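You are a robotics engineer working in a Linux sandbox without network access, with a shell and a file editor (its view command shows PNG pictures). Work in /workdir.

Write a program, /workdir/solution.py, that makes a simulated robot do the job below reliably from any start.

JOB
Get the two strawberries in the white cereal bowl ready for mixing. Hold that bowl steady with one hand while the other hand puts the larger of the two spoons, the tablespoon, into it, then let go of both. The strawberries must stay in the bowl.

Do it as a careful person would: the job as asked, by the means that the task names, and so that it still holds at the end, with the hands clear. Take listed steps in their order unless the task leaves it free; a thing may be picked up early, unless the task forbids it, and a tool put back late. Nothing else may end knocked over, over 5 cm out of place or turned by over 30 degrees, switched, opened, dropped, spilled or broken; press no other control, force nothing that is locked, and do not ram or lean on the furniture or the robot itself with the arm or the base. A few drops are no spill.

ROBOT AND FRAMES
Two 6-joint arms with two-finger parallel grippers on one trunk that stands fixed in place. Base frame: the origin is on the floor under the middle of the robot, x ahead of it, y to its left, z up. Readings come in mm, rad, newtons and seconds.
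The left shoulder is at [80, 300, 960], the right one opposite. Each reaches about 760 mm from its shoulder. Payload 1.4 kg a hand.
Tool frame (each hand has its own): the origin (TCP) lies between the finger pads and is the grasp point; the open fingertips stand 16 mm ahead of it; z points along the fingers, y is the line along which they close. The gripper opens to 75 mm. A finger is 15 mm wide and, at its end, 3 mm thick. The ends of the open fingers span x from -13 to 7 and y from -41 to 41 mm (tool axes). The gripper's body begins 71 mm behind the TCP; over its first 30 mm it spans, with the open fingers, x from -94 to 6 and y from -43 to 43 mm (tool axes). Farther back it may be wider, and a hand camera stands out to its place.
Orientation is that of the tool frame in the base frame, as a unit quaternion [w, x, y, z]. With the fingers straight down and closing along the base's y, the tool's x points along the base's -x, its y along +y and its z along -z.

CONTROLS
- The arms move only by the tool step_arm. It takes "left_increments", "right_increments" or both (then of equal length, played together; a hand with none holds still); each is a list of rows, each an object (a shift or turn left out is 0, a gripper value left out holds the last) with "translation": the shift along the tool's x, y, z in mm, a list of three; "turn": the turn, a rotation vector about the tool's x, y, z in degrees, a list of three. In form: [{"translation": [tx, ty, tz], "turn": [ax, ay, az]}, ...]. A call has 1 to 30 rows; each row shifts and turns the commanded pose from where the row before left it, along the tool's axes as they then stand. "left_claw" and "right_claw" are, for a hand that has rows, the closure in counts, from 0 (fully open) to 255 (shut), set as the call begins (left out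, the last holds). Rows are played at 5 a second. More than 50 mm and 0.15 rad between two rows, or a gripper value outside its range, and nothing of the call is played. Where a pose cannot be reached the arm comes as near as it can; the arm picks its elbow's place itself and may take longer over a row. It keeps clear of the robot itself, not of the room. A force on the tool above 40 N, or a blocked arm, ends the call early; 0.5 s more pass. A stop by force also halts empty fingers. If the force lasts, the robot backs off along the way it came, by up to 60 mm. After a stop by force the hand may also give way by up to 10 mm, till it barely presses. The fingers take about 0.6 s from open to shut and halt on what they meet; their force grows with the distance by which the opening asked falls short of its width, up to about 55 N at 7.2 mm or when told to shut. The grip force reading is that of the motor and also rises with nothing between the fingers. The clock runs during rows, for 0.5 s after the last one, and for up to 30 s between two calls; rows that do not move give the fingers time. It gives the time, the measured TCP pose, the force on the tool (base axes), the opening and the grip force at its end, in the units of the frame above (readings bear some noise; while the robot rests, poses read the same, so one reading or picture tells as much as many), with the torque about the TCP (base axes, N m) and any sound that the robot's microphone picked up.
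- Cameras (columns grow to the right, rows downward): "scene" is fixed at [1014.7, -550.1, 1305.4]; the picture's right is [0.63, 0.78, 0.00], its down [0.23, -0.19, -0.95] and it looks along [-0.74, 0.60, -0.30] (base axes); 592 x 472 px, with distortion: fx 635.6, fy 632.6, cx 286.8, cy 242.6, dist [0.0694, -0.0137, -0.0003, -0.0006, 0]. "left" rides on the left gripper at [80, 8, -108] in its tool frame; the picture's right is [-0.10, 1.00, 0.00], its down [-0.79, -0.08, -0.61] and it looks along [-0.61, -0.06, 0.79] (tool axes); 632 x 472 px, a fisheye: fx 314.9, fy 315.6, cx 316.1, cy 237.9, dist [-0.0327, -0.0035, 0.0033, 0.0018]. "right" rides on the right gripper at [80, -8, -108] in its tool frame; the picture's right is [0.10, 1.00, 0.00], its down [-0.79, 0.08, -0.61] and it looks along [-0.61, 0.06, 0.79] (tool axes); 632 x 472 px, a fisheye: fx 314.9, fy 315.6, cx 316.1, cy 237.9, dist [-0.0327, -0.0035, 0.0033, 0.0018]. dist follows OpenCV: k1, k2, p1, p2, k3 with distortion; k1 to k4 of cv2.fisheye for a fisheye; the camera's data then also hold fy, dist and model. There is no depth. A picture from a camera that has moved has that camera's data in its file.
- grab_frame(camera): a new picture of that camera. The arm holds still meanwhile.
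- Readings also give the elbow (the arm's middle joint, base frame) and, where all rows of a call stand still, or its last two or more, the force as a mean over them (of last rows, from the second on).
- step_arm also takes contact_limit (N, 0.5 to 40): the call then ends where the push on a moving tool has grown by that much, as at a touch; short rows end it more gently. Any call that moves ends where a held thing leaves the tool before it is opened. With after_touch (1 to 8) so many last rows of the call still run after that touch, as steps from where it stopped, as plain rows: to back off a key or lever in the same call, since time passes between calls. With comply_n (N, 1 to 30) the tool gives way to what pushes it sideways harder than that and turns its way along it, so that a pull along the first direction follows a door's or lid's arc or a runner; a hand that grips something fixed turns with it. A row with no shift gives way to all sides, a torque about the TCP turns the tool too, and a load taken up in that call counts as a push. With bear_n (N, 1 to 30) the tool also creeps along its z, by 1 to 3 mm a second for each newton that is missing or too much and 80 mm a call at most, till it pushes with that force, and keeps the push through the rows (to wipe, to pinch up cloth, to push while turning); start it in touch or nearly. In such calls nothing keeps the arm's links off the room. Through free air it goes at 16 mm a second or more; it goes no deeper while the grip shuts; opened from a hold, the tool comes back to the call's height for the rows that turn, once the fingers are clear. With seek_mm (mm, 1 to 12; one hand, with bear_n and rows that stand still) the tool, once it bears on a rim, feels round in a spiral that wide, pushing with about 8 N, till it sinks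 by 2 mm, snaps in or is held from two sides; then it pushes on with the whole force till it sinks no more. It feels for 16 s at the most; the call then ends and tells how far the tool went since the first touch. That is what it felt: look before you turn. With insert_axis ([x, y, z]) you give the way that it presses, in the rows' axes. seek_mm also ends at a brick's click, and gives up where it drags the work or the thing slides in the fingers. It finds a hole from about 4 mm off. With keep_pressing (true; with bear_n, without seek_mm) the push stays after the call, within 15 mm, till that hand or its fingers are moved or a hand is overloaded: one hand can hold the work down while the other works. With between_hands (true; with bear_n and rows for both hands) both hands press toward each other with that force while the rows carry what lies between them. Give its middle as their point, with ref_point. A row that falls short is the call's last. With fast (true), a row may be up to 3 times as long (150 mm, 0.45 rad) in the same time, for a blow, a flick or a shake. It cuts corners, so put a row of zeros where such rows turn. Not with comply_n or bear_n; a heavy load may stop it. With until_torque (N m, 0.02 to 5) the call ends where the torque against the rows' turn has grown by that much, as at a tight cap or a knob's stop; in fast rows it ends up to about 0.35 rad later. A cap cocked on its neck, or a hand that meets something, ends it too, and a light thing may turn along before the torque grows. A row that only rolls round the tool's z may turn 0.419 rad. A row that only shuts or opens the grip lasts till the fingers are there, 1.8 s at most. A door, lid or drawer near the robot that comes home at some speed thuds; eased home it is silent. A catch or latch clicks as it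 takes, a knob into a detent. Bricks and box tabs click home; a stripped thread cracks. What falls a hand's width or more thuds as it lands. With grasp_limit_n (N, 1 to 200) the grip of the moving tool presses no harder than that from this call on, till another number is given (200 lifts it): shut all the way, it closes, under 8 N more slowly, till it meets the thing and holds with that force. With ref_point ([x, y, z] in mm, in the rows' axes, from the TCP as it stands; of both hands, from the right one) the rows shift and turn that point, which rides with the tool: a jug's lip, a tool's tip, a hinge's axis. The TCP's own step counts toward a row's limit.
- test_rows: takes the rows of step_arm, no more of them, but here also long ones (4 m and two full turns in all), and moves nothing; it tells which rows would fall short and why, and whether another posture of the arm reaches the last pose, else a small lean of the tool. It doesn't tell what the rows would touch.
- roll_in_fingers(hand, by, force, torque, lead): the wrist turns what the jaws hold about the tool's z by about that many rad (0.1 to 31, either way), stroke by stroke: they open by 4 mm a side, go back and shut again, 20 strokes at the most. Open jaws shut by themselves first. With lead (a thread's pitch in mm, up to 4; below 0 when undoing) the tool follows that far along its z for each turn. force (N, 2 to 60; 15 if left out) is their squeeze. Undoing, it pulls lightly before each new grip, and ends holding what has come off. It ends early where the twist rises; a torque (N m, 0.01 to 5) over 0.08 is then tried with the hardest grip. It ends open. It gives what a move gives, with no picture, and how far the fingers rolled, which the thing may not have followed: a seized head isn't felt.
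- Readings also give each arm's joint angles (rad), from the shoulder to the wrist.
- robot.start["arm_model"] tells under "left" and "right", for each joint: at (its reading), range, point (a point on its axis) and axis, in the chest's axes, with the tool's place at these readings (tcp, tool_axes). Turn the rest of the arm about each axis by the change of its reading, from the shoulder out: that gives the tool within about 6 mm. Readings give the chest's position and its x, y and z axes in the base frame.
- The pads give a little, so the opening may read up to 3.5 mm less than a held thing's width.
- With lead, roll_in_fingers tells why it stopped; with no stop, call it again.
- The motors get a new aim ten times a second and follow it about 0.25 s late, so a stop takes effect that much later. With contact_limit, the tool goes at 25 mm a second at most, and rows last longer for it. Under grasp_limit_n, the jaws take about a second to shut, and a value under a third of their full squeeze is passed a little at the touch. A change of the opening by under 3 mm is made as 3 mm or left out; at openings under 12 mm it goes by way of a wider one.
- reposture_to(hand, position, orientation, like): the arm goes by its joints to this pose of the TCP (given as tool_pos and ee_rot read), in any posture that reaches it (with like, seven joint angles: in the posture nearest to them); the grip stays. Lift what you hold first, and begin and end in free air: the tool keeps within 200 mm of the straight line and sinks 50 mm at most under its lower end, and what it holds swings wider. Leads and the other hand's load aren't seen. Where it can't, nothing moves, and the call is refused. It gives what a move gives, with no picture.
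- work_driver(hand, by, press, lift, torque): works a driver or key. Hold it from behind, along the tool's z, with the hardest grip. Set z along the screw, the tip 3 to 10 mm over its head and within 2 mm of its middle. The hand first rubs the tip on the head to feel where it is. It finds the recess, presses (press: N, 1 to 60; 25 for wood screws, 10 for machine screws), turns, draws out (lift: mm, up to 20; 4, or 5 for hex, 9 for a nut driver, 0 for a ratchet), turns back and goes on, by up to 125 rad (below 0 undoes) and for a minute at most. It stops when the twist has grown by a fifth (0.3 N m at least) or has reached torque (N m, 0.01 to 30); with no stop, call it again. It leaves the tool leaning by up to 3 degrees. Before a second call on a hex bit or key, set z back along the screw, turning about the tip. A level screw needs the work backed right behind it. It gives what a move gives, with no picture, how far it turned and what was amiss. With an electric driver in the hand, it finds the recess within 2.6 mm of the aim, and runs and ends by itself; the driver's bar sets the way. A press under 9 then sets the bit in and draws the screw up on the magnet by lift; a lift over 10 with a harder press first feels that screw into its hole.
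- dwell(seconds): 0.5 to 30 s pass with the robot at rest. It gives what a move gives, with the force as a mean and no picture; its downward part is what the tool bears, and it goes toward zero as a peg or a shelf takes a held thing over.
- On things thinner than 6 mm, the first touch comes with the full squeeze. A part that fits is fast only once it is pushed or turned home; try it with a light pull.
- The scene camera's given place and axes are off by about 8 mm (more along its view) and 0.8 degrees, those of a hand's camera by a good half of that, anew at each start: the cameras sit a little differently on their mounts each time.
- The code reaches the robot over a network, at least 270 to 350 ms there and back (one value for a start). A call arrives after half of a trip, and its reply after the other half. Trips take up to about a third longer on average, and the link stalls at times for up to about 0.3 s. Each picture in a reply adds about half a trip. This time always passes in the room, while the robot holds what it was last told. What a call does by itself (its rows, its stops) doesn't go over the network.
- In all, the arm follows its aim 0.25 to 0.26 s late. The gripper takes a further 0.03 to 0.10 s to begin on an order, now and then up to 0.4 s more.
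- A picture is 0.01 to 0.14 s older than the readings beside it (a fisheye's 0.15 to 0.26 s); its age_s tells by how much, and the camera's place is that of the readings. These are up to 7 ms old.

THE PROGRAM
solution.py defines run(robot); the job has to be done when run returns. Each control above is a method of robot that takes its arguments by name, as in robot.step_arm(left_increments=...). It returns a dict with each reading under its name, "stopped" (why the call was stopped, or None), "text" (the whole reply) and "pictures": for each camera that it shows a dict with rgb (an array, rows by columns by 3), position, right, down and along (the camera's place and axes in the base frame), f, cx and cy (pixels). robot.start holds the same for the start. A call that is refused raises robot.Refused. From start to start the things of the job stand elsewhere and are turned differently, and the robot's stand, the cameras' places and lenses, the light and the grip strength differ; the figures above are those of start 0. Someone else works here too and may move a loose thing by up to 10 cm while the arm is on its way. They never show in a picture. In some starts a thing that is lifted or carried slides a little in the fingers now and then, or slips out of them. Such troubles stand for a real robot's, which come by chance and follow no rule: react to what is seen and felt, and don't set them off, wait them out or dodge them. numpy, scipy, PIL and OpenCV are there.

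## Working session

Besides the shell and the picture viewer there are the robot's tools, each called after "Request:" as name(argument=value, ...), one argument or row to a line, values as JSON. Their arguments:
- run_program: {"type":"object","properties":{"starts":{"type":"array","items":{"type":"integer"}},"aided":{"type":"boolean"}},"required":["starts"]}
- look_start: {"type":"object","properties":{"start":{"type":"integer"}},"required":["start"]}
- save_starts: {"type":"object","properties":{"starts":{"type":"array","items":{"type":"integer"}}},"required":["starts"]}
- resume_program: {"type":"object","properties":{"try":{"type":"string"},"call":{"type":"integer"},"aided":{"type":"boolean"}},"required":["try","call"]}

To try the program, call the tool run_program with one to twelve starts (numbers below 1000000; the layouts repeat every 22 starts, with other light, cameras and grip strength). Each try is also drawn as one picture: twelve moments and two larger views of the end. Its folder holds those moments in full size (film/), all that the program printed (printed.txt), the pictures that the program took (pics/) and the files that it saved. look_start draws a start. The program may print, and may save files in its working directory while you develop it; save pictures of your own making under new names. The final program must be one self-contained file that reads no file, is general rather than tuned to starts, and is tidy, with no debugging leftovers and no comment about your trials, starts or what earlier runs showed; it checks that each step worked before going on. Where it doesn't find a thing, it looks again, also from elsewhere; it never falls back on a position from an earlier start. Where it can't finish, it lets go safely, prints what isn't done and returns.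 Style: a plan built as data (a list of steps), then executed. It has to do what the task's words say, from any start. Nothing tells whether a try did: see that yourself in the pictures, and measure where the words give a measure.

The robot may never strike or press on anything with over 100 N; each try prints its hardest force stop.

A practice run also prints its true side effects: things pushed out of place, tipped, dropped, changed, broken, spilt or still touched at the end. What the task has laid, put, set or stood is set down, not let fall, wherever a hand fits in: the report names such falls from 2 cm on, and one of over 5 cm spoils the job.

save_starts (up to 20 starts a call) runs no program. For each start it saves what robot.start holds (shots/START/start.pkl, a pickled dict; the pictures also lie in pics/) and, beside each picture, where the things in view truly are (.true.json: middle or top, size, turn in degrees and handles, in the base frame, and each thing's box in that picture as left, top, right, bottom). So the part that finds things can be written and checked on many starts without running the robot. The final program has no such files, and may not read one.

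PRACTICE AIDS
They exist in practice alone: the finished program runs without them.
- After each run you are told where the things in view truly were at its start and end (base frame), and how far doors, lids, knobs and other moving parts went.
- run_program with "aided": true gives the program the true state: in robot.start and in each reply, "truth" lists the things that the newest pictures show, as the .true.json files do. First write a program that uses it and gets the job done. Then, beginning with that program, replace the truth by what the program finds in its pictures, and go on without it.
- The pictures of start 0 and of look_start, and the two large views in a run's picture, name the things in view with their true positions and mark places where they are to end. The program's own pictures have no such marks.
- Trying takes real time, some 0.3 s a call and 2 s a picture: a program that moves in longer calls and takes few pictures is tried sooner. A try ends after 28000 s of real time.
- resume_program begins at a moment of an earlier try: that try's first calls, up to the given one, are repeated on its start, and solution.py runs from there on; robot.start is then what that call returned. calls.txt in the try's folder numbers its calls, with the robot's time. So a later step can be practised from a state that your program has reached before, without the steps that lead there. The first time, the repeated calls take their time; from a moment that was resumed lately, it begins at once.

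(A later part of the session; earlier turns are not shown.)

```bash
cd /workdir/dev && sed -n 330,680p main.py
```

```text
    seen = cv2.erode(cv2.remap(picture.clear, pixels, None, cv2.INTER_NEAREST), np.ones((11, 15)))[2:-2] > 0
    step = colour[4:] - colour[:-4]
    step = cv2.dilate(np.abs(step.mean(2)) + 3 * np.abs(step[..., 0] - step[..., 2]), np.ones((5, 1)))
    line = np.array([np.percentile(row[ok], 30) if ok.sum() > 50 else 0 for row, ok in zip(step, seen)])
    if not (line > 0.13).any():
        return None
    first = np.argmax(line > 0.13)
    return float(xs[2 + first + np.argmax(line[first:] > 0.6 * line[first:first + 6].max())] - 2)


def berries_in(picture, bowl):
    """How much red shows within the rim, in square mm."""
    red = picture.red * picture.clear * picture.region(apply(bowl, circle(RIM_RADIUS, RIM_HEIGHT, 40)))
    return red.sum() / picture.blur_for(apply(bowl, (0, 0, 20)), 1) ** 2


def spoon_lies_in(picture, bowl):
    """Whether the spoon lies with its head down in the bowl."""
    picture.hide_coloured(2)
    poses = np.array([bowl @ laid(heading, pitch, along) @ turn("z", skew) for heading, pitch, along, skew
                      in itertools.product(range(0, 360, 6), (8, 16, 24), (-32, -20, -8), (-14, -7, 0, 7, 14))])
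    pose, score = search(spoon_match, picture, poses, (6, 5, 6, 0, 4, 4), 12)
    pose, score = fit_spoon(spoon_match, picture, pose, (6, 5, 6, 0, 4, 4))
    head = apply(np.linalg.inv(bowl) @ pose, spoon_point(60))
    dbg("in_bowl", pose[:3, 3], heading_of(pose), head, score)  # DEBUG
    return score > 0.23 and np.hypot(*head[:2]) < 55 and head[2] < RIM_HEIGHT


# ---------------------------------------------------------------- moving

class Hand:
    """One arm: its kinematics, its camera, and moves to poses given in the base frame."""

    def __init__(self, robot, side):
        self.robot, self.side, self.reading = robot, side, robot.start
        self.aim = self.pose            # the commanded pose, from which the rows count
        self.mount = None               # how far the camera sits from its given place, in the tool frame
        model = robot.start["arm_model"][side]
        point = np.array(model["point"]) + robot.start["chest position"]
        tcp, axes = np.array(model["tcp"]) + robot.start["chest position"], np.array(model["tool_axes"])
        self.wrist = np.array([axes[0] @ (point[6] - tcp), 0, axes[2] @ (point[5] - tcp)])
        self.base = np.array([point[0, 0], point[0, 1], point[1, 2]])
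        self.shoulder = np.linalg.norm(point[1, :2] - point[0, :2])
        self.upper, self.fore = np.linalg.norm(point[3] - point[1]), np.linalg.norm(point[4] - point[3])
        self.link = np.linalg.norm(apply(self.pose, self.wrist) - point[4])
        self.limits = np.diff(model["range"])[4:, 0] / 2

    @property
    def pose(self):
        w, x, y, z = self.reading[self.side + "_ee_rot"]
        pose = shift(*self.reading[self.side + "_tool_pos"])
        pose[:3, :3] = Rotation.from_quat([x, y, z, w]).as_matrix()
        return pose

    @property
    def width(self):
        return self.reading[self.side + "_grip_width"]

    @property
    def lag(self):
        return np.linalg.norm(self.pose[:3, 3] - self.aim[:3, 3])

    def bearing(self, pose):
        """The direction from the shoulder to a pose, seen from above."""
        return np.degrees(np.arctan2(pose[1, 3] - self.base[1], pose[0, 3] - self.base[0]))

    def posture(self, pose):
        """The arm's swing and the wrist's pitch, side bend and roll (rad) at this pose."""
        wrist = apply(pose, self.wrist) - self.base
        swing = np.arctan2(wrist[1], wrist[0])
        m = turn("z", -np.degrees(swing)) @ pose @ DOWN
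        return np.array([swing, np.arctan2(m[0, 2], m[2, 2]), -np.arcsin(np.clip(m[1, 2], -1, 1)),
                         np.arctan2(m[1, 0], m[1, 1])])

    def slack(self, pose):
        """How far inside the arm's range a pose lies, in mm (a degree at a joint counts as 3 mm)."""
        _, pitch, side, roll = self.posture(pose)
        wrist = apply(pose, self.wrist) - self.base
        out = np.hypot(wrist[0], wrist[1]) - self.shoulder + self.link * np.sin(pitch)
        up = wrist[2] + self.link * np.cos(pitch)
        span = np.hypot(out, up)
        dip = np.arccos(np.clip((span ** 2 + self.fore ** 2 - self.upper ** 2) / (2 * span * self.fore), -1, 1))
        bend = np.pi + pitch - (np.arctan2(out, up) + dip) - 0.24
        joints = 3 * np.degrees(self.limits - np.abs([bend, side, roll])).min()
        return min(joints, self.upper + self.fore - span, span - 170, out - 60)

    def leant(self, pose):
        """The pose, leant outward about the TCP if the arm reaches it only so."""
        swing = shift(*pose[:3, 3]) @ turn("z", self.bearing(pose))
        poses = (swing @ turn("y", -tilt) @ np.linalg.inv(swing) @ pose for tilt in np.arange(0, 25, 0.5))
        return next((pose for pose in poses if self.slack(pose) > 3), pose)

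    def play(self, poses, **options):
        """Lead the tool through these poses, one row each, and let it come to rest."""
        if min(self.slack(pose) for pose in poses) <= 3: dbg("     LEANT", min(self.slack(pose) for pose in poses), min(self.slack(self.leant(pose)) for pose in poses))  # DEBUG
        poses = [self.leant(pose) for pose in (*poses, poses[-1])]
        for first in range(0, len(poses), 30):
            rows, last = [], self.aim
            for pose in poses[first:first + 30]:
                rows.append({"translation": (last[:3, :3].T @ (pose[:3, 3] - last[:3, 3])).tolist(),
                             "turn": np.degrees(rotation_between(last, pose)).tolist()})
                last = pose
            lag = self.lag
            self.reading = self.robot.step_arm(**{self.side + "_increments": rows}, **options)
            self.aim = self.pose if self.reading["stopped"] else last
            dbg("     lag", self.pose[:3, 3] - last[:3, 3], np.degrees(np.linalg.norm(rotation_between(self.pose, last))))  # DEBUG
            if self.reading["stopped"] or self.lag > max(30, lag + 5):
                raise Trouble(f"the {self.side} arm {self.reading['stopped'] or 'is held up'}")

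    def move(self, pose, step=12.0, **options):
        """Go in a straight line, `step` mm a row."""
        start, spin = self.aim, rotation_between(self.aim, pose)
        way = pose[:3, 3] - start[:3, 3]
        count = int(max(np.linalg.norm(way) / step, np.linalg.norm(spin) / (0.005 * step))) + 1
        poses = []
        for part in np.arange(1, count + 1) / count:
            poses.append(shift(*(start[:3, 3] + part * way)))
            poses[-1][:3, :3] = start[:3, :3] @ Rotation.from_rotvec(part * spin).as_matrix()
        self.play(poses, **options)

    def steer(self, pose, step=8.0, **options):
        """Go to a pose nearby, allowing for how far the tool now trails its command."""
        self.move(shift(*np.clip(self.aim[:3, 3] - self.pose[:3, 3], -10, 10)) @ pose, step, **options)

    def feel_down(self, steps):
        """Sink in small steps till the tool rests on something: the soft arm then stays behind its command."""
        for _ in range(steps):
            height = self.pose[2, 3]
            self.move(shift(z=-5) @ self.aim, 5)
            if height - self.pose[2, 3] < 2:
                break

    def ease_up(self):
        """Raise the command till the tool just begins to follow it."""
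        height = self.pose[2, 3]
        for step in (7, 3, 3, 3, 3, 3):
            self.move(shift(z=step) @ self.aim, 7)
            if self.pose[2, 3] - height > 1.2:
                break

    def route(self, start, goal):
        """A straight way for the TCP on which the wrist's joints turn evenly."""
        a, b = self.posture(start), self.posture(goal)
        way = goal[:3, 3] - start[:3, 3]
        count = int(max(np.linalg.norm(way) / 25, np.abs(b - a).sum() / 0.115)) + 1
        poses = []
        for part in np.arange(1, count + 1) / count:
            swing, pitch, side, roll = np.degrees(a + part * (b - a))
            poses.append(shift(*(start[:3, 3] + part * way)) @ turn("z", swing) @ turn("y", pitch)
                         @ turn("x", side) @ turn("z", roll) @ DOWN)
        return poses

    def rise(self, least=0):
        """Lift the tool straight to a safe height, or as near to it as the arm gets."""
        for lift in np.arange(max(SAFE_HEIGHT - self.aim[2, 3], least), 0, -10):
            if self.slack(self.leant(shift(z=lift) @ self.aim)) > 3:
                return self.move(shift(z=lift) @ self.aim, 16)

    def travel(self, goal, **options):
        """Go to a pose over the top of the things on the counter."""
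        self.rise()
        if self.lag > 18 or np.linalg.norm(rotation_between(self.aim, self.pose)) > 0.06:
            dbg("     RESYNC", self.lag)  # DEBUG
            self.aim = self.pose        # too much for free air: the arm has changed a command that it could not follow
        lifts = [lift for lift in np.arange(SAFE_HEIGHT - goal[2, 3], 0, -10) if self.slack(shift(z=lift) @ goal) > 3]
        over = shift(z=lifts[0]) @ goal if lifts else goal
        self.play(self.route(self.aim, over) + (self.route(over, goal) if lifts else []), **options)

    def stand_aside(self):
        """Wait where the other arm and its camera are not hindered."""
        self.travel(shift(390, 1.25 * self.base[1], COUNTER + 150) @ turn("y", -20) @ DOWN)

    def point_at(self, place, distance=150):
        """Bring a place into the clear part of the camera's view, from as steeply above as the arm can."""
        for back, tilt in itertools.product((0, 50, 100), range(15, 50, 5)):
            pose = (shift(*place[:3, 3]) @ turn("z", self.bearing(place)) @ shift(-back) @ turn("y", -tilt)
                    @ shift(z=distance) @ DOWN)
            if self.slack(pose) > 10:
                return self.travel(pose, **self.claw(75))
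        raise Trouble("that place is out of reach")

    def claw(self, opening):
        return {self.side + "_claw": int(round(255 * (1 - opening / 75)))}

    def fingers(self, opening, force=200):
        self.play([self.aim] * (7 if opening == 0 else 3), **self.claw(opening), grasp_limit_n=force)

    def look(self):
        """A picture from the hand's camera, whose true place on the hand is taken from the open fingers."""
        data = self.robot.grab_frame(camera=self.side)["pictures"][self.side]
        if self.mount is None and self.width > 73:
            fingers, score = refine(finger_match, Picture(data), self.pose, (4, 4, 4, 0, 0, 0))
            if score > 0.35:
                self.mount = (np.linalg.inv(fingers) @ self.pose)[:3, 3]
            dbg("mount", self.side, self.mount, score)  # DEBUG
        picture = Picture(data, (0, 0, 0) if self.mount is None else self.pose[:3, :3] @ self.mount)
        picture.hide_hand(self, 14 if self.mount is None else 5)
        return picture


# ---------------------------------------------------------------- the job

class Job:
    """What is known about the counter, and the steps of the job."""

    def __init__(self, robot):
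        self.robot, self.left, self.right = robot, Hand(robot, "left"), Hand(robot, "right")
        self.edge = self.bowl = self.spoon = None   # as last seen
        self.hold = self.lie = None                 # the right tool and the laid spoon, in the bowl's frame
        self.ways = []                              # (lean, heading, pitch) by which the spoon can go in
        self.grip = self.goal = None                # the left tool in the spoon's frame; where the spoon is to lie
        self.trail = []                             # the left tool's poses since it took the spoon

    # -- looking

    def scene(self):
        return Picture(self.robot.grab_frame(camera="scene")["pictures"]["scene"])

    def locate(self, hand, see, hints, what):
        """Point a hand at each hinted place till `see` finds the thing in the middle of its view, at first clearly."""
        for least in (0.31, 0.25):
            for place in hints():
                for _ in range(3):
                    hand.point_at(place)
                    found, score = see(hand.look(), place)
                    if score < least:
                        break
                    if apart(found, place) < 40:
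                        return found
                    place = shift(*found[:2, 3], place[2, 3])
        raise Trouble(f"{what} is not to be seen")

    @staticmethod
    def see_bowl(picture, place):
        pose, score = search(bowl_match, picture, around(place, (150, 200)), (9, 9, 8, 0, 0, 0))
        dbg("see_bowl", pose[:3, 3], score, berries_in(picture, pose))  # DEBUG
        return on_counter(*pose[:2, 3]), score if berries_in(picture, pose) > 100 else 0

    def bare(self, picture):
        """Keep of a picture only the bare counter and the cutlery on it."""
        picture.hide_bowl(self.bowl)
        picture.hide_floor(self.edge - 3)
        picture.hide_coloured(11)
        return picture

    def see_spoon(self, picture, place):
        poses = around(place, (130, 150), range(0, 360, 6))
        pose, score = search(spoon_match, self.bare(picture), poses, (8, 8, 8, 0, 2, 3))
        pose, score = fit_spoon(spoon_match, picture, flattened(pose), (8, 8, 6, 0, 2, 3))
        dbg("see_spoon", pose[:3, 3], heading_of(pose), score)  # DEBUG
        return flattened(pose), score

    def bowl_hints(self):
        pose, score = search(bowl_match, self.scene(), around(shift(540, -80), (220, 330)), (5, 5, 0, 0, 0, 0))
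        dbg("scene bowl", pose[:3, 3], score)  # DEBUG
        seen = ([pose] if score > 0.3 else []) + ([] if self.bowl is None else [self.bowl])
        sweep = [on_counter(x, y) for x in (480, 620) for y in (-150, -350, 50)]
        return [shift(z=40) @ place for place in seen + sweep]

    def spoon_hints(self):
        if self.spoon is not None:
            yield self.spoon
        poses = around(shift(self.edge + 130, 120), (150, 260), range(0, 360, 6))
        pose, score = search(spoon_match, self.bare(self.scene()), poses, (4, 4, 0, 0, 0, 3))
        dbg("scene spoon", pose[:3, 3], heading_of(pose), score)  # DEBUG
        if score > 0.25:
            yield pose
        for behind, y in itertools.product((110, 220), (170, 20, 320)):
            yield on_counter(self.edge + behind, y)

    def sight_spoon(self, along):
        """Correct the spoon's pose from close by. Seen end-on, only its place across the view is sure."""
        picture, spread = self.left.look(), (6, 6, 5, 0, 2.5, 3)
        sight = picture.eye - self.spoon[:3, 3]
        steep = sight[2] > 0.7 * np.hypot(*sight[:2])
        if steep and picture.shows(apply(self.spoon, np.vstack(SPOON_CURVES[True][2:4]))) > 0.75:
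            pose, score = fit_spoon(spoon_match, self.bare(picture), self.spoon, spread)
        else:
            pose, score = fit_spoon(handle_match, picture, self.spoon, spread)
        change = np.linalg.inv(self.spoon @ shift(along)) @ flattened(pose, along) @ shift(along)
        dbg("sight_spoon", change[:3, 3], heading_of(change), 'z', apply(pose, spoon_point(along))[2] - COUNTER - spoon_point(along)[2], round(picture.shows(apply(self.spoon, np.vstack(SPOON_CURVES[True][2:4]))), 2), score, steep)  # DEBUG
        if steep and score > 0.2 and np.linalg.norm(change[:2, 3]) < 25:
            self.spoon = self.spoon @ shift(along) @ change @ shift(-along)
        elif steep:
            raise Trouble("the tablespoon is no longer where it lay")
        elif score > 0.33 and abs(change[1, 3]) < 12:
            self.spoon = self.spoon @ shift(y=change[1, 3])

    def sight_bowl(self):
        """The bowl's pose as the right hand sees it, with the tilt that the hand's own unknown lean gives it."""
        picture = self.right.look()
        pose, score = fit(bowl_match, picture, self.bowl, (6, 6, 6, 2.5, 2.5, 0))
        dbg("sight_bowl", pose[:3, 3], np.degrees(rotation_between(np.eye(4), pose)), score, 'rim', apply(pose, (0, 0, RIM_HEIGHT)))  # DEBUG
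        if score < 0.28 or apart(pose, self.bowl) > 30:
            raise Trouble("the bowl is no longer where it stood")
        return pose

    def sight_rest(self):
        """Move the spoon's goal to the rim as the carrying hand's own camera sees it."""
        picture = self.left.look()
        handle = np.vstack([SPOON[:7], SPOON[:7] * (1, -1, 1)])
        picture.hide(picture.region(apply(self.left.pose @ np.linalg.inv(self.grip), handle)), 6)
        bowl, score = fit(profile_match, picture, self.bowl, (13, 13, 13, 2.5, 2.5, 0))
        rest = apply(self.lie, spoon_point(REST))
        dbg("sight_rest", apply(bowl, rest) - apply(self.bowl, rest), np.degrees(rotation_between(self.bowl, bowl)), score)  # DEBUG
        if score > 0.3:
            self.goal = shift(*(apply(bowl, rest) - apply(self.bowl, rest))) @ self.bowl @ self.lie

    # -- planning

    def clearance(self, pose, holding=True):
        """The least gap between the left hand at this pose and the counter, the bowl and the hand on it."""
        balls, radius = apply(pose, HAND_BALLS[:, :3]), HAND_BALLS[:, 3]
        height, out = balls[:, 2] - COUNTER, np.linalg.norm(balls[:, :2] - self.bowl[:2, 3], axis=1) - RIM_RADIUS - 3
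        gaps = [np.hypot(np.maximum(self.edge - 8 - balls[:, 0], 0), np.maximum(height, 0)),
                np.hypot(np.maximum(out, 0), np.maximum(height - RIM_HEIGHT, 0))]
        if holding:
            others = apply(self.bowl @ self.hold, HAND_BALLS[:, :3])
            gaps.append((np.linalg.norm(balls[:, None] - others, axis=2) - radius).min(1) - 5)
        return (np.min(gaps, axis=0) - radius).min()

    def room(self, spoon):
        """How far the spoon at this pose keeps from the bowl's rim, seen from above."""
        outline = apply(spoon, np.vstack(SPOON_CURVES[True][:4]))
        return np.linalg.norm(outline[:, :2] - self.bowl[:2, 3], axis=1).min() - RIM_RADIUS

    def reachable(self, spoons, grip, holding, margin):
        """Whether the left hand can have this grip on the spoon at these poses without meeting anything."""
        return all(self.left.slack(spoon @ grip) > margin and self.clearance(spoon @ grip, holding) > 12
                   for spoon in spoons)

    def passable(self, path, grip, holding):
        """Whether the left hand can lead the spoon along this path, clear of the bowl until it is above it."""
        low = [spoon for spoon in path if COUNTER + 10 < spoon[2, 3] < COUNTER + RIM_HEIGHT + 15]
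        return all(self.room(spoon) > 12 for spoon in low) and self.reachable(path, grip, holding, 3)

    def plan_hold(self, way):
        """A grip on the near right of the rim, clear of the left hand, from which the camera overlooks the bowl."""
        def cost(choice):
            return abs(choice[0] + 135) + 1.5 * abs(choice[1]) + choice[2] / 2

        for choice in sorted(itertools.product(range(-175, -84, 5), range(-45, 46, 5), (0, 180)), key=cost):
            self.hold = rim_grip(*choice)
            pose = self.bowl @ self.hold
            if min(self.right.slack(pose), self.right.slack(pose @ shift(z=-50))) > 15 and self.reaches(way, True):
                dbg("hold", choice)  # DEBUG
                return
        raise Trouble("the bowl is out of the right hand's reach")

    def reaches(self, way, holding):
        """Whether the left hand can lay the spoon in by this way."""
```

```bash
cd /workdir/dev && sed -n 680,1000p main.py; cat debug.py
```

```text
        """Whether the left hand can lay the spoon in by this way."""
        lean, heading, pitch = way
        poses = [self.bowl @ spoon @ spoon_grip(HANDLE, lean) for spoon in (laid(heading, pitch), self.above(heading))]
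        return all(self.left.slack(pose) > 15 and self.clearance(pose, holding) > 15 for pose in poses)

    def plan_ways(self):
        """Choose the hold on the bowl and, for each lean of the left fingers, the best lie of the spoon in it."""
        def cost(way):
            return 0.5 * abs(way[0] - 42) + 0.3 * abs(way[1] + 62) + 2 * (20 - way[2])

        ways = sorted(itertools.product(range(27, 73, 3), range(-92, -16, 5), (20, 17, 14, 11, 8)), key=cost)
        best = next((way for way in ways if self.reaches(way, False)), None)
        if best is None:
            raise Trouble("the bowl is out of the left hand's reach")
        self.plan_hold(best)
        by_lean = {}
        for way in ways:
            if way[0] not in by_lean and way[2] >= best[2] - 6 and self.reaches(way, True):
                by_lean[way[0]] = way
        self.ways = list(by_lean.values())
        dbg("ways", self.ways)  # DEBUG

    @staticmethod
    def above(heading):
        """The spoon in the bowl's frame, level over its place."""
        return shift(z=45) @ laid(heading, 0)

    def plan_carry(self, spoon, way):
        """The spoon's poses up to over the bowl, low until it is well away from the counter's edge; or None."""
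        grip, over = spoon_grip(HANDLE, way[0]), self.bowl @ self.above(way[1])
        for lift, spin in itertools.product((26, 38, 50, 65, 80, over[2, 3] - COUNTER), (0, 25)):
            beside = shift(y=140) @ over @ turn("z", spin)
            stops = [spoon, shift(z=lift) @ spoon, shift(z=COUNTER + lift - over[2, 3]) @ beside, beside, over]
            path = [pose for start, goal in zip(stops, stops[1:]) for pose in glide(start, goal)]
            if self.reachable([spoon], grip, True, 15) and self.passable(path, grip, True):
                return path
        return None

    def way_for(self, spoon, play=0):
        """The first way by which the spoon can go from this pose into the bowl, even if it is `play` mm off."""
        for way in self.ways:
            grip = spoon_grip(HANDLE, way[0])
            nearby = [shift(x, y) @ spoon for x, y in ((play, 0), (-play, 0), (0, play), (0, -play))]
            if self.room(spoon) > 12 + play and self.reachable(nearby, grip, True, 15) and self.plan_carry(spoon, way):
                return way
        return None

    def resting_places(self):
        """Poses near the counter's edge that are handier than the spoon's present one, each with its cost."""
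        def turned(spoon):
            return abs(wrap(heading_of(spoon) + 10))

        for heading in range(-180, 180, 10):
            behind = 50 + 75 * abs(np.cos(np.radians(heading))) ** 2
            place = on_counter(self.edge + behind, max(self.bowl[1, 3] + 330, 220), heading)
            nearer = apart(self.spoon, shift(*self.left.base)) - apart(place, shift(*self.left.base))
            if abs(heading) <= 50 and self.way_for(place, 12):
                yield place, 0.5 * turned(place)
            elif turned(self.spoon) - turned(place) + nearer > 25:
                yield place, 0.5 * turned(place) + 100

    def plan_shift(self):
        """A grip and a path that leave the spoon handier, at best with its handle to the edge."""
        grips, narrow = {}, {HANDLE: 0, -38: 6, -26: 22, -15: 45}   # the narrower the place, the sooner it rolls over
        for choice in itertools.product(narrow, range(-40, 41, 5), range(-35, 36, 5), (0, 180)):
            along, lean, side, _ = choice
            if self.reachable([self.spoon, shift(z=50) @ self.spoon], spoon_grip(*choice), False, 12):
                grips[choice] = narrow[along] + 0.5 * abs(lean) + 3 * abs(side) + 0.3 * side ** 2
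        options = itertools.product(grips, self.resting_places())
        clear = next(pose for y in itertools.count(0, 10) if self.room(pose := shift(y=y, z=4) @ self.spoon) > 15)
        start = shift(z=13) @ clear
        for choice, (place, _) in sorted(options, key=lambda option: grips[option[0]] + option[1][1]):
            grip, goal = spoon_grip(*choice), shift(z=17) @ place
            if not self.reachable([place, shift(z=50) @ place], grip, False, 10):
                continue
            spin = wrap(heading_of(goal) - heading_of(start))
            for whole, early in itertools.product((spin, spin - 360 * np.sign(spin)), (0, 0.3)):
                between = goal @ turn("z", (early - 1) * whole)
                path = (glide(self.spoon, clear) + [start] + glide(start, between, early * whole)
                        + glide(between, goal, (1 - early) * whole))
                if self.passable(path, grip, False):
                    dbg("shift", choice, round(heading_of(goal)), whole, early)  # DEBUG
                    return choice, path
        raise Trouble("the tablespoon is out of the left hand's reach")

    # -- handling

    def take_spoon(self, along, lean, side=0, flip=0):
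        """Close in on the spoon, looking twice, feel for the counter and shut the fingers."""
        left, grip = self.left, spoon_grip(along, lean, side, flip)

        def astride(lift, steepest=90):
            poses = [self.spoon @ spoon_grip(along, angle, side, flip, lift) for angle in (*range(steepest, lean, 3), lean)]
            return next((pose for pose in poses if left.slack(pose) > 8), poses[-1])

        left.travel(astride(52, 15))
        self.sight_spoon(along)
        left.play(left.route(left.aim, astride(28, 48)), **left.claw(40))
        self.sight_spoon(along)
        left.steer(astride(16), 10, **left.claw(28))
        left.steer(astride(-3), 6)
        left.feel_down(3)
        dbg("touch", (np.linalg.inv(self.spoon @ grip) @ left.pose)[:3, 3], left.pose[:3, 3] - (self.spoon @ grip)[:3, 3])  # DEBUG
        left.ease_up()
        self.grip, self.trail = grip, [left.pose]
        left.fingers(0)
        left.look()  # DEBUG
        self.check_grip()

    def check_grip(self):
        if not self.spoon_held():
            raise Trouble("the tablespoon is not between the fingers")

    def spoon_held(self):
        return 0.6 < self.left.width < 22

    def carry(self, path):
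        """Lead the spoon along a path, higher by as much as the arm sags, and check the grip on the way."""
        sag = np.clip(self.left.aim[2, 3] - (self.spoon @ self.grip)[2, 3], 0, 15)
        poses = [shift(z=sag) @ pose @ self.grip for pose in path]
        dbg("sag", sag, 'lift', path[2][2, 3] - COUNTER, len(path))  # DEBUG
        for part in (poses[:2], poses[2:]):
            self.trail += part
            self.left.play(part)
            self.left.look()  # DEBUG
            self.check_grip()

    def let_go_safely(self):
        """Take a spoon that is still held back to where it lay, open both hands and lift them clear."""
        for action in (self.put_back, self.release_spoon, self.release_bowl):
            try:
                action()
            except (Trouble, self.robot.Refused) as trouble:
                print("While letting go:", trouble)

    def put_back(self):
        if self.trail and self.spoon_held():
            nearest = int(np.argmin([np.linalg.norm(pose - self.left.pose) for pose in self.trail]))
            self.left.move(self.trail[nearest])
            self.left.play(self.trail[nearest::-1])

    # -- the steps

    def left_aside(self):
        self.left.stand_aside()

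    def right_aside(self):
        self.right.stand_aside()

    def find_bowl(self):
        self.bowl = self.locate(self.right, self.see_bowl, self.bowl_hints, "the bowl")

    def find_counter_edge(self):
        x = self.bowl[0, 3]
        for back, y in ((150, 170), (210, 220), (100, 120), (270, 170)):
            if self.edge is not None:
                break
            self.left.travel(shift(min(x - back, 460), y, COUNTER + 170) @ turn("y", -20) @ DOWN, **self.left.claw(75))
            picture = self.left.look()
            picture.hide_bowl(self.bowl)
            self.edge = find_edge(picture, x)
            dbg("edge", self.edge)  # DEBUG
        if self.edge is None:
            raise Trouble("the counter's edge is not to be seen")

    def find_spoon(self):
        self.spoon = self.locate(self.left, self.see_spoon, self.spoon_hints, "the tablespoon")

    def lay_spoon_handy(self):
        """If the spoon can't be taken by its handle as it lies, shift and turn it on the counter."""
        for _ in range(4):
            if self.way_for(self.spoon, 10):
                return
            choice, path = self.plan_shift()
            self.take_spoon(*choice)
            self.carry(path)
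            self.spoon = flattened(path[-1])
            self.left.move(shift(z=4) @ self.spoon @ self.grip, 6)
            self.left.feel_down(4)
            self.release_spoon()
            self.find_spoon()
        raise Trouble("the tablespoon could not be laid handy")

    def hold_bowl(self):
        right = self.right
        right.travel(self.bowl @ self.hold @ shift(z=-60))
        self.bowl = self.sight_bowl()
        right.steer(self.bowl @ self.hold @ shift(z=-28), **right.claw(40))
        self.bowl = self.sight_bowl()
        right.steer(self.bowl @ self.hold @ shift(z=-6), 6)
        right.steer(self.bowl @ self.hold @ shift(z=-1), 6)
        dbg("at rim", (np.linalg.inv(self.bowl @ self.hold) @ right.pose)[:3, 3])  # DEBUG
        right.fingers(0, 10)
        if not 2.5 < right.width < 12:
            raise Trouble("the fingers missed the bowl's rim")
        self.bowl = on_counter(*apply(self.sight_bowl(), (0, 0, RIM_HEIGHT))[:2])

    def bring_spoon(self):
        way = self.way_for(self.spoon)
        if way is None:
            raise Trouble("the tablespoon does not lie handy")
        dbg("way", way)  # DEBUG
        path = self.plan_carry(self.spoon, way)
        self.take_spoon(HANDLE, way[0])
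        self.lie = laid(*way[1:])
        self.goal = self.bowl @ self.lie
        self.carry(path)

    def lay_spoon_in(self):
        """Tip the spoon into the bowl and lower it, looking at each stage, till it rests."""
        left = self.left
        for height in (27, 10):
            self.sight_rest()
            left.steer(shift(z=height) @ self.goal @ self.grip)
        left.feel_down(3)
        left.look()  # DEBUG
        self.scene()  # DEBUG
        self.check_grip()
        if not 2.5 < left.reading["right_grip_width"] < 12:
            raise Trouble("the bowl slipped from the right hand")

    def release_spoon(self):
        left, self.trail = self.left, []
        if left.width < 45:
            left.fingers(46)
            left.rise(55)
        left.rise()

    def release_bowl(self):
        right = self.right
        if right.width < 45:
            right.fingers(46)
            right.move(right.aim @ shift(z=-50), 10)
        right.rise()

    def check_bowl(self):
        """Look into the bowl, from more than one side if need be, for the spoon and the strawberries."""
        missing = {"the tablespoon", "the strawberries"}
        for x, y in ((0, 0), (-40, -60), (20, 50), (-70, 20)):
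            self.right.point_at(shift(x, y, 40) @ self.bowl)
            picture = self.right.look()
            bowl, score = search(bowl_match, picture, around(self.bowl, (120, 120)), (9, 9, 8, 0, 0, 0))
            dbg("check", bowl[:3, 3], score, berries_in(picture, bowl))  # DEBUG
            if score > 0.3 and berries_in(picture, bowl) > 60:
                missing.discard("the strawberries")
            if score > 0.3 and spoon_lies_in(picture, bowl):
                missing.discard("the tablespoon")
            if not missing:
                self.scene()  # DEBUG
                return
        raise Trouble(f"it does not show {' and '.join(sorted(missing))}")


PLAN = [
    ("move the left hand aside", Job.left_aside),
    ("find the bowl", Job.find_bowl),
    ("move the right hand aside", Job.right_aside),
    ("find the counter's edge", Job.find_counter_edge),
    ("find a way to reach the bowl with both hands", Job.plan_ways),
    ("find the tablespoon", Job.find_spoon),
    ("lay the tablespoon handy", Job.lay_spoon_handy),
    ("make room at the bowl", Job.left_aside),
    ("hold the bowl", Job.hold_bowl),
    ("bring the tablespoon over the bowl", Job.bring_spoon),
    ("lay the tablespoon in the bowl", Job.lay_spoon_in),
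    ("let go of the tablespoon", Job.release_spoon),
    ("let go of the bowl", Job.release_bowl),
]
CHECK = [
    ("move the left hand aside", Job.left_aside),
    ("confirm what is in the bowl", Job.check_bowl),
]


def execute(job, steps):
    """Take the steps in their order, letting go if one fails; return the names of those not done."""
    for done, (name, step) in enumerate(steps):
        try:
            step(job)
        except (Trouble, job.robot.Refused) as trouble:
            print(f"Could not {name}: {trouble}.")
            job.let_go_safely()
            return [name for name, _ in steps[done:]]
    return []


def run(robot):
    job = Job(robot)
    for _ in range(ATTEMPTS):
        job.goal = None
        undone = execute(job, PLAN)
        if job.goal is not None:        # the spoon was on its way, so it may be in the bowl
            unconfirmed = execute(job, CHECK)
            if not unconfirmed:
                print("Done: the tablespoon is in the bowl with the strawberries.")
                return
            undone += unconfirmed
    print("Not done:", "; ".join(undone))


import pickle, sys, traceback, builtins
_run = run
_LOG, _TXT = [], []
def dbg(*a):
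    _TXT.append(' '.join(str(np.round(x, 2).tolist()) if isinstance(x, (np.ndarray, float, np.floating)) else str(x) for x in a))
def _pose(r, side):
    w, x, y, z = r[side + "_ee_rot"]; p = shift(*r[side + "_tool_pos"]); p[:3, :3] = Rotation.from_quat([x, y, z, w]).as_matrix(); return p
def _chain():
    return '<'.join(f.name for f in traceback.extract_stack()[::-1][2:6] if f.name not in ('play', 'run', '<module>', '<lambda>', '<listcomp>', '<genexpr>'))
class _Proxy:
    def __init__(s, r): s.r, s.start, s.Refused, s.last, s.n = r, r.start, r.Refused, r.start, 0
    def step_arm(s, **k):
        r = s.last = s.r.step_arm(**k); s.n += 1
        for side in ('left', 'right'):
            if side + '_increments' in k:
                dbg(f"  c{s.n} t{r['time']:.0f} {side[0]} n{len(k[side+'_increments'])}", r[side + '_tool_pos'], 'F', r[side + '_ft_force'], 'w', r[side + '_grip_width'], r['stopped'] or '',
                    {a: b for a, b in k.items() if 'incr' not in a} or '', _chain(), [l for l in r['text'].split('\n') if not l.startswith(('time:', 'left_', 'right_', 'chest', 'left joints', 'right joints', 'truth'))][:3] or '')
        return r
    def grab_frame(s, camera):
        r = s.r.grab_frame(camera=camera); s.n += 1
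        T = {}
        for t in r.get('truth', []): T.setdefault(t['name'], t)
        dbg(f"  c{s.n} pic {len(_LOG)} {camera} {_chain()}", *[f"| {n[-5:]} {T[n]['centre']} y{T[n].get('yaw')} t{T[n].get('tilt')}" for n in ('tablespoon', 'dessert bowl') if n in T])
        _LOG.append((_chain(), camera, {k: r[k] for k in ('pictures', 'truth') if k in r}, _pose(s.last, 'left'), _pose(s.last, 'right'), s.last['left_grip_width'], s.last['right_grip_width']))
        return r
    def __getattr__(s, n):
        s.n += 1
        return getattr(s.r, n)
def print(*a):
    dbg('PRINT', *a); builtins.print(*a)
def run(robot):
    try: _run(_Proxy(robot))
    finally:
        pickle.dump(_LOG, open('log.pkl', 'wb')); open('dbg.txt', 'w').write('\n'.join(_TXT) + '\n')
```

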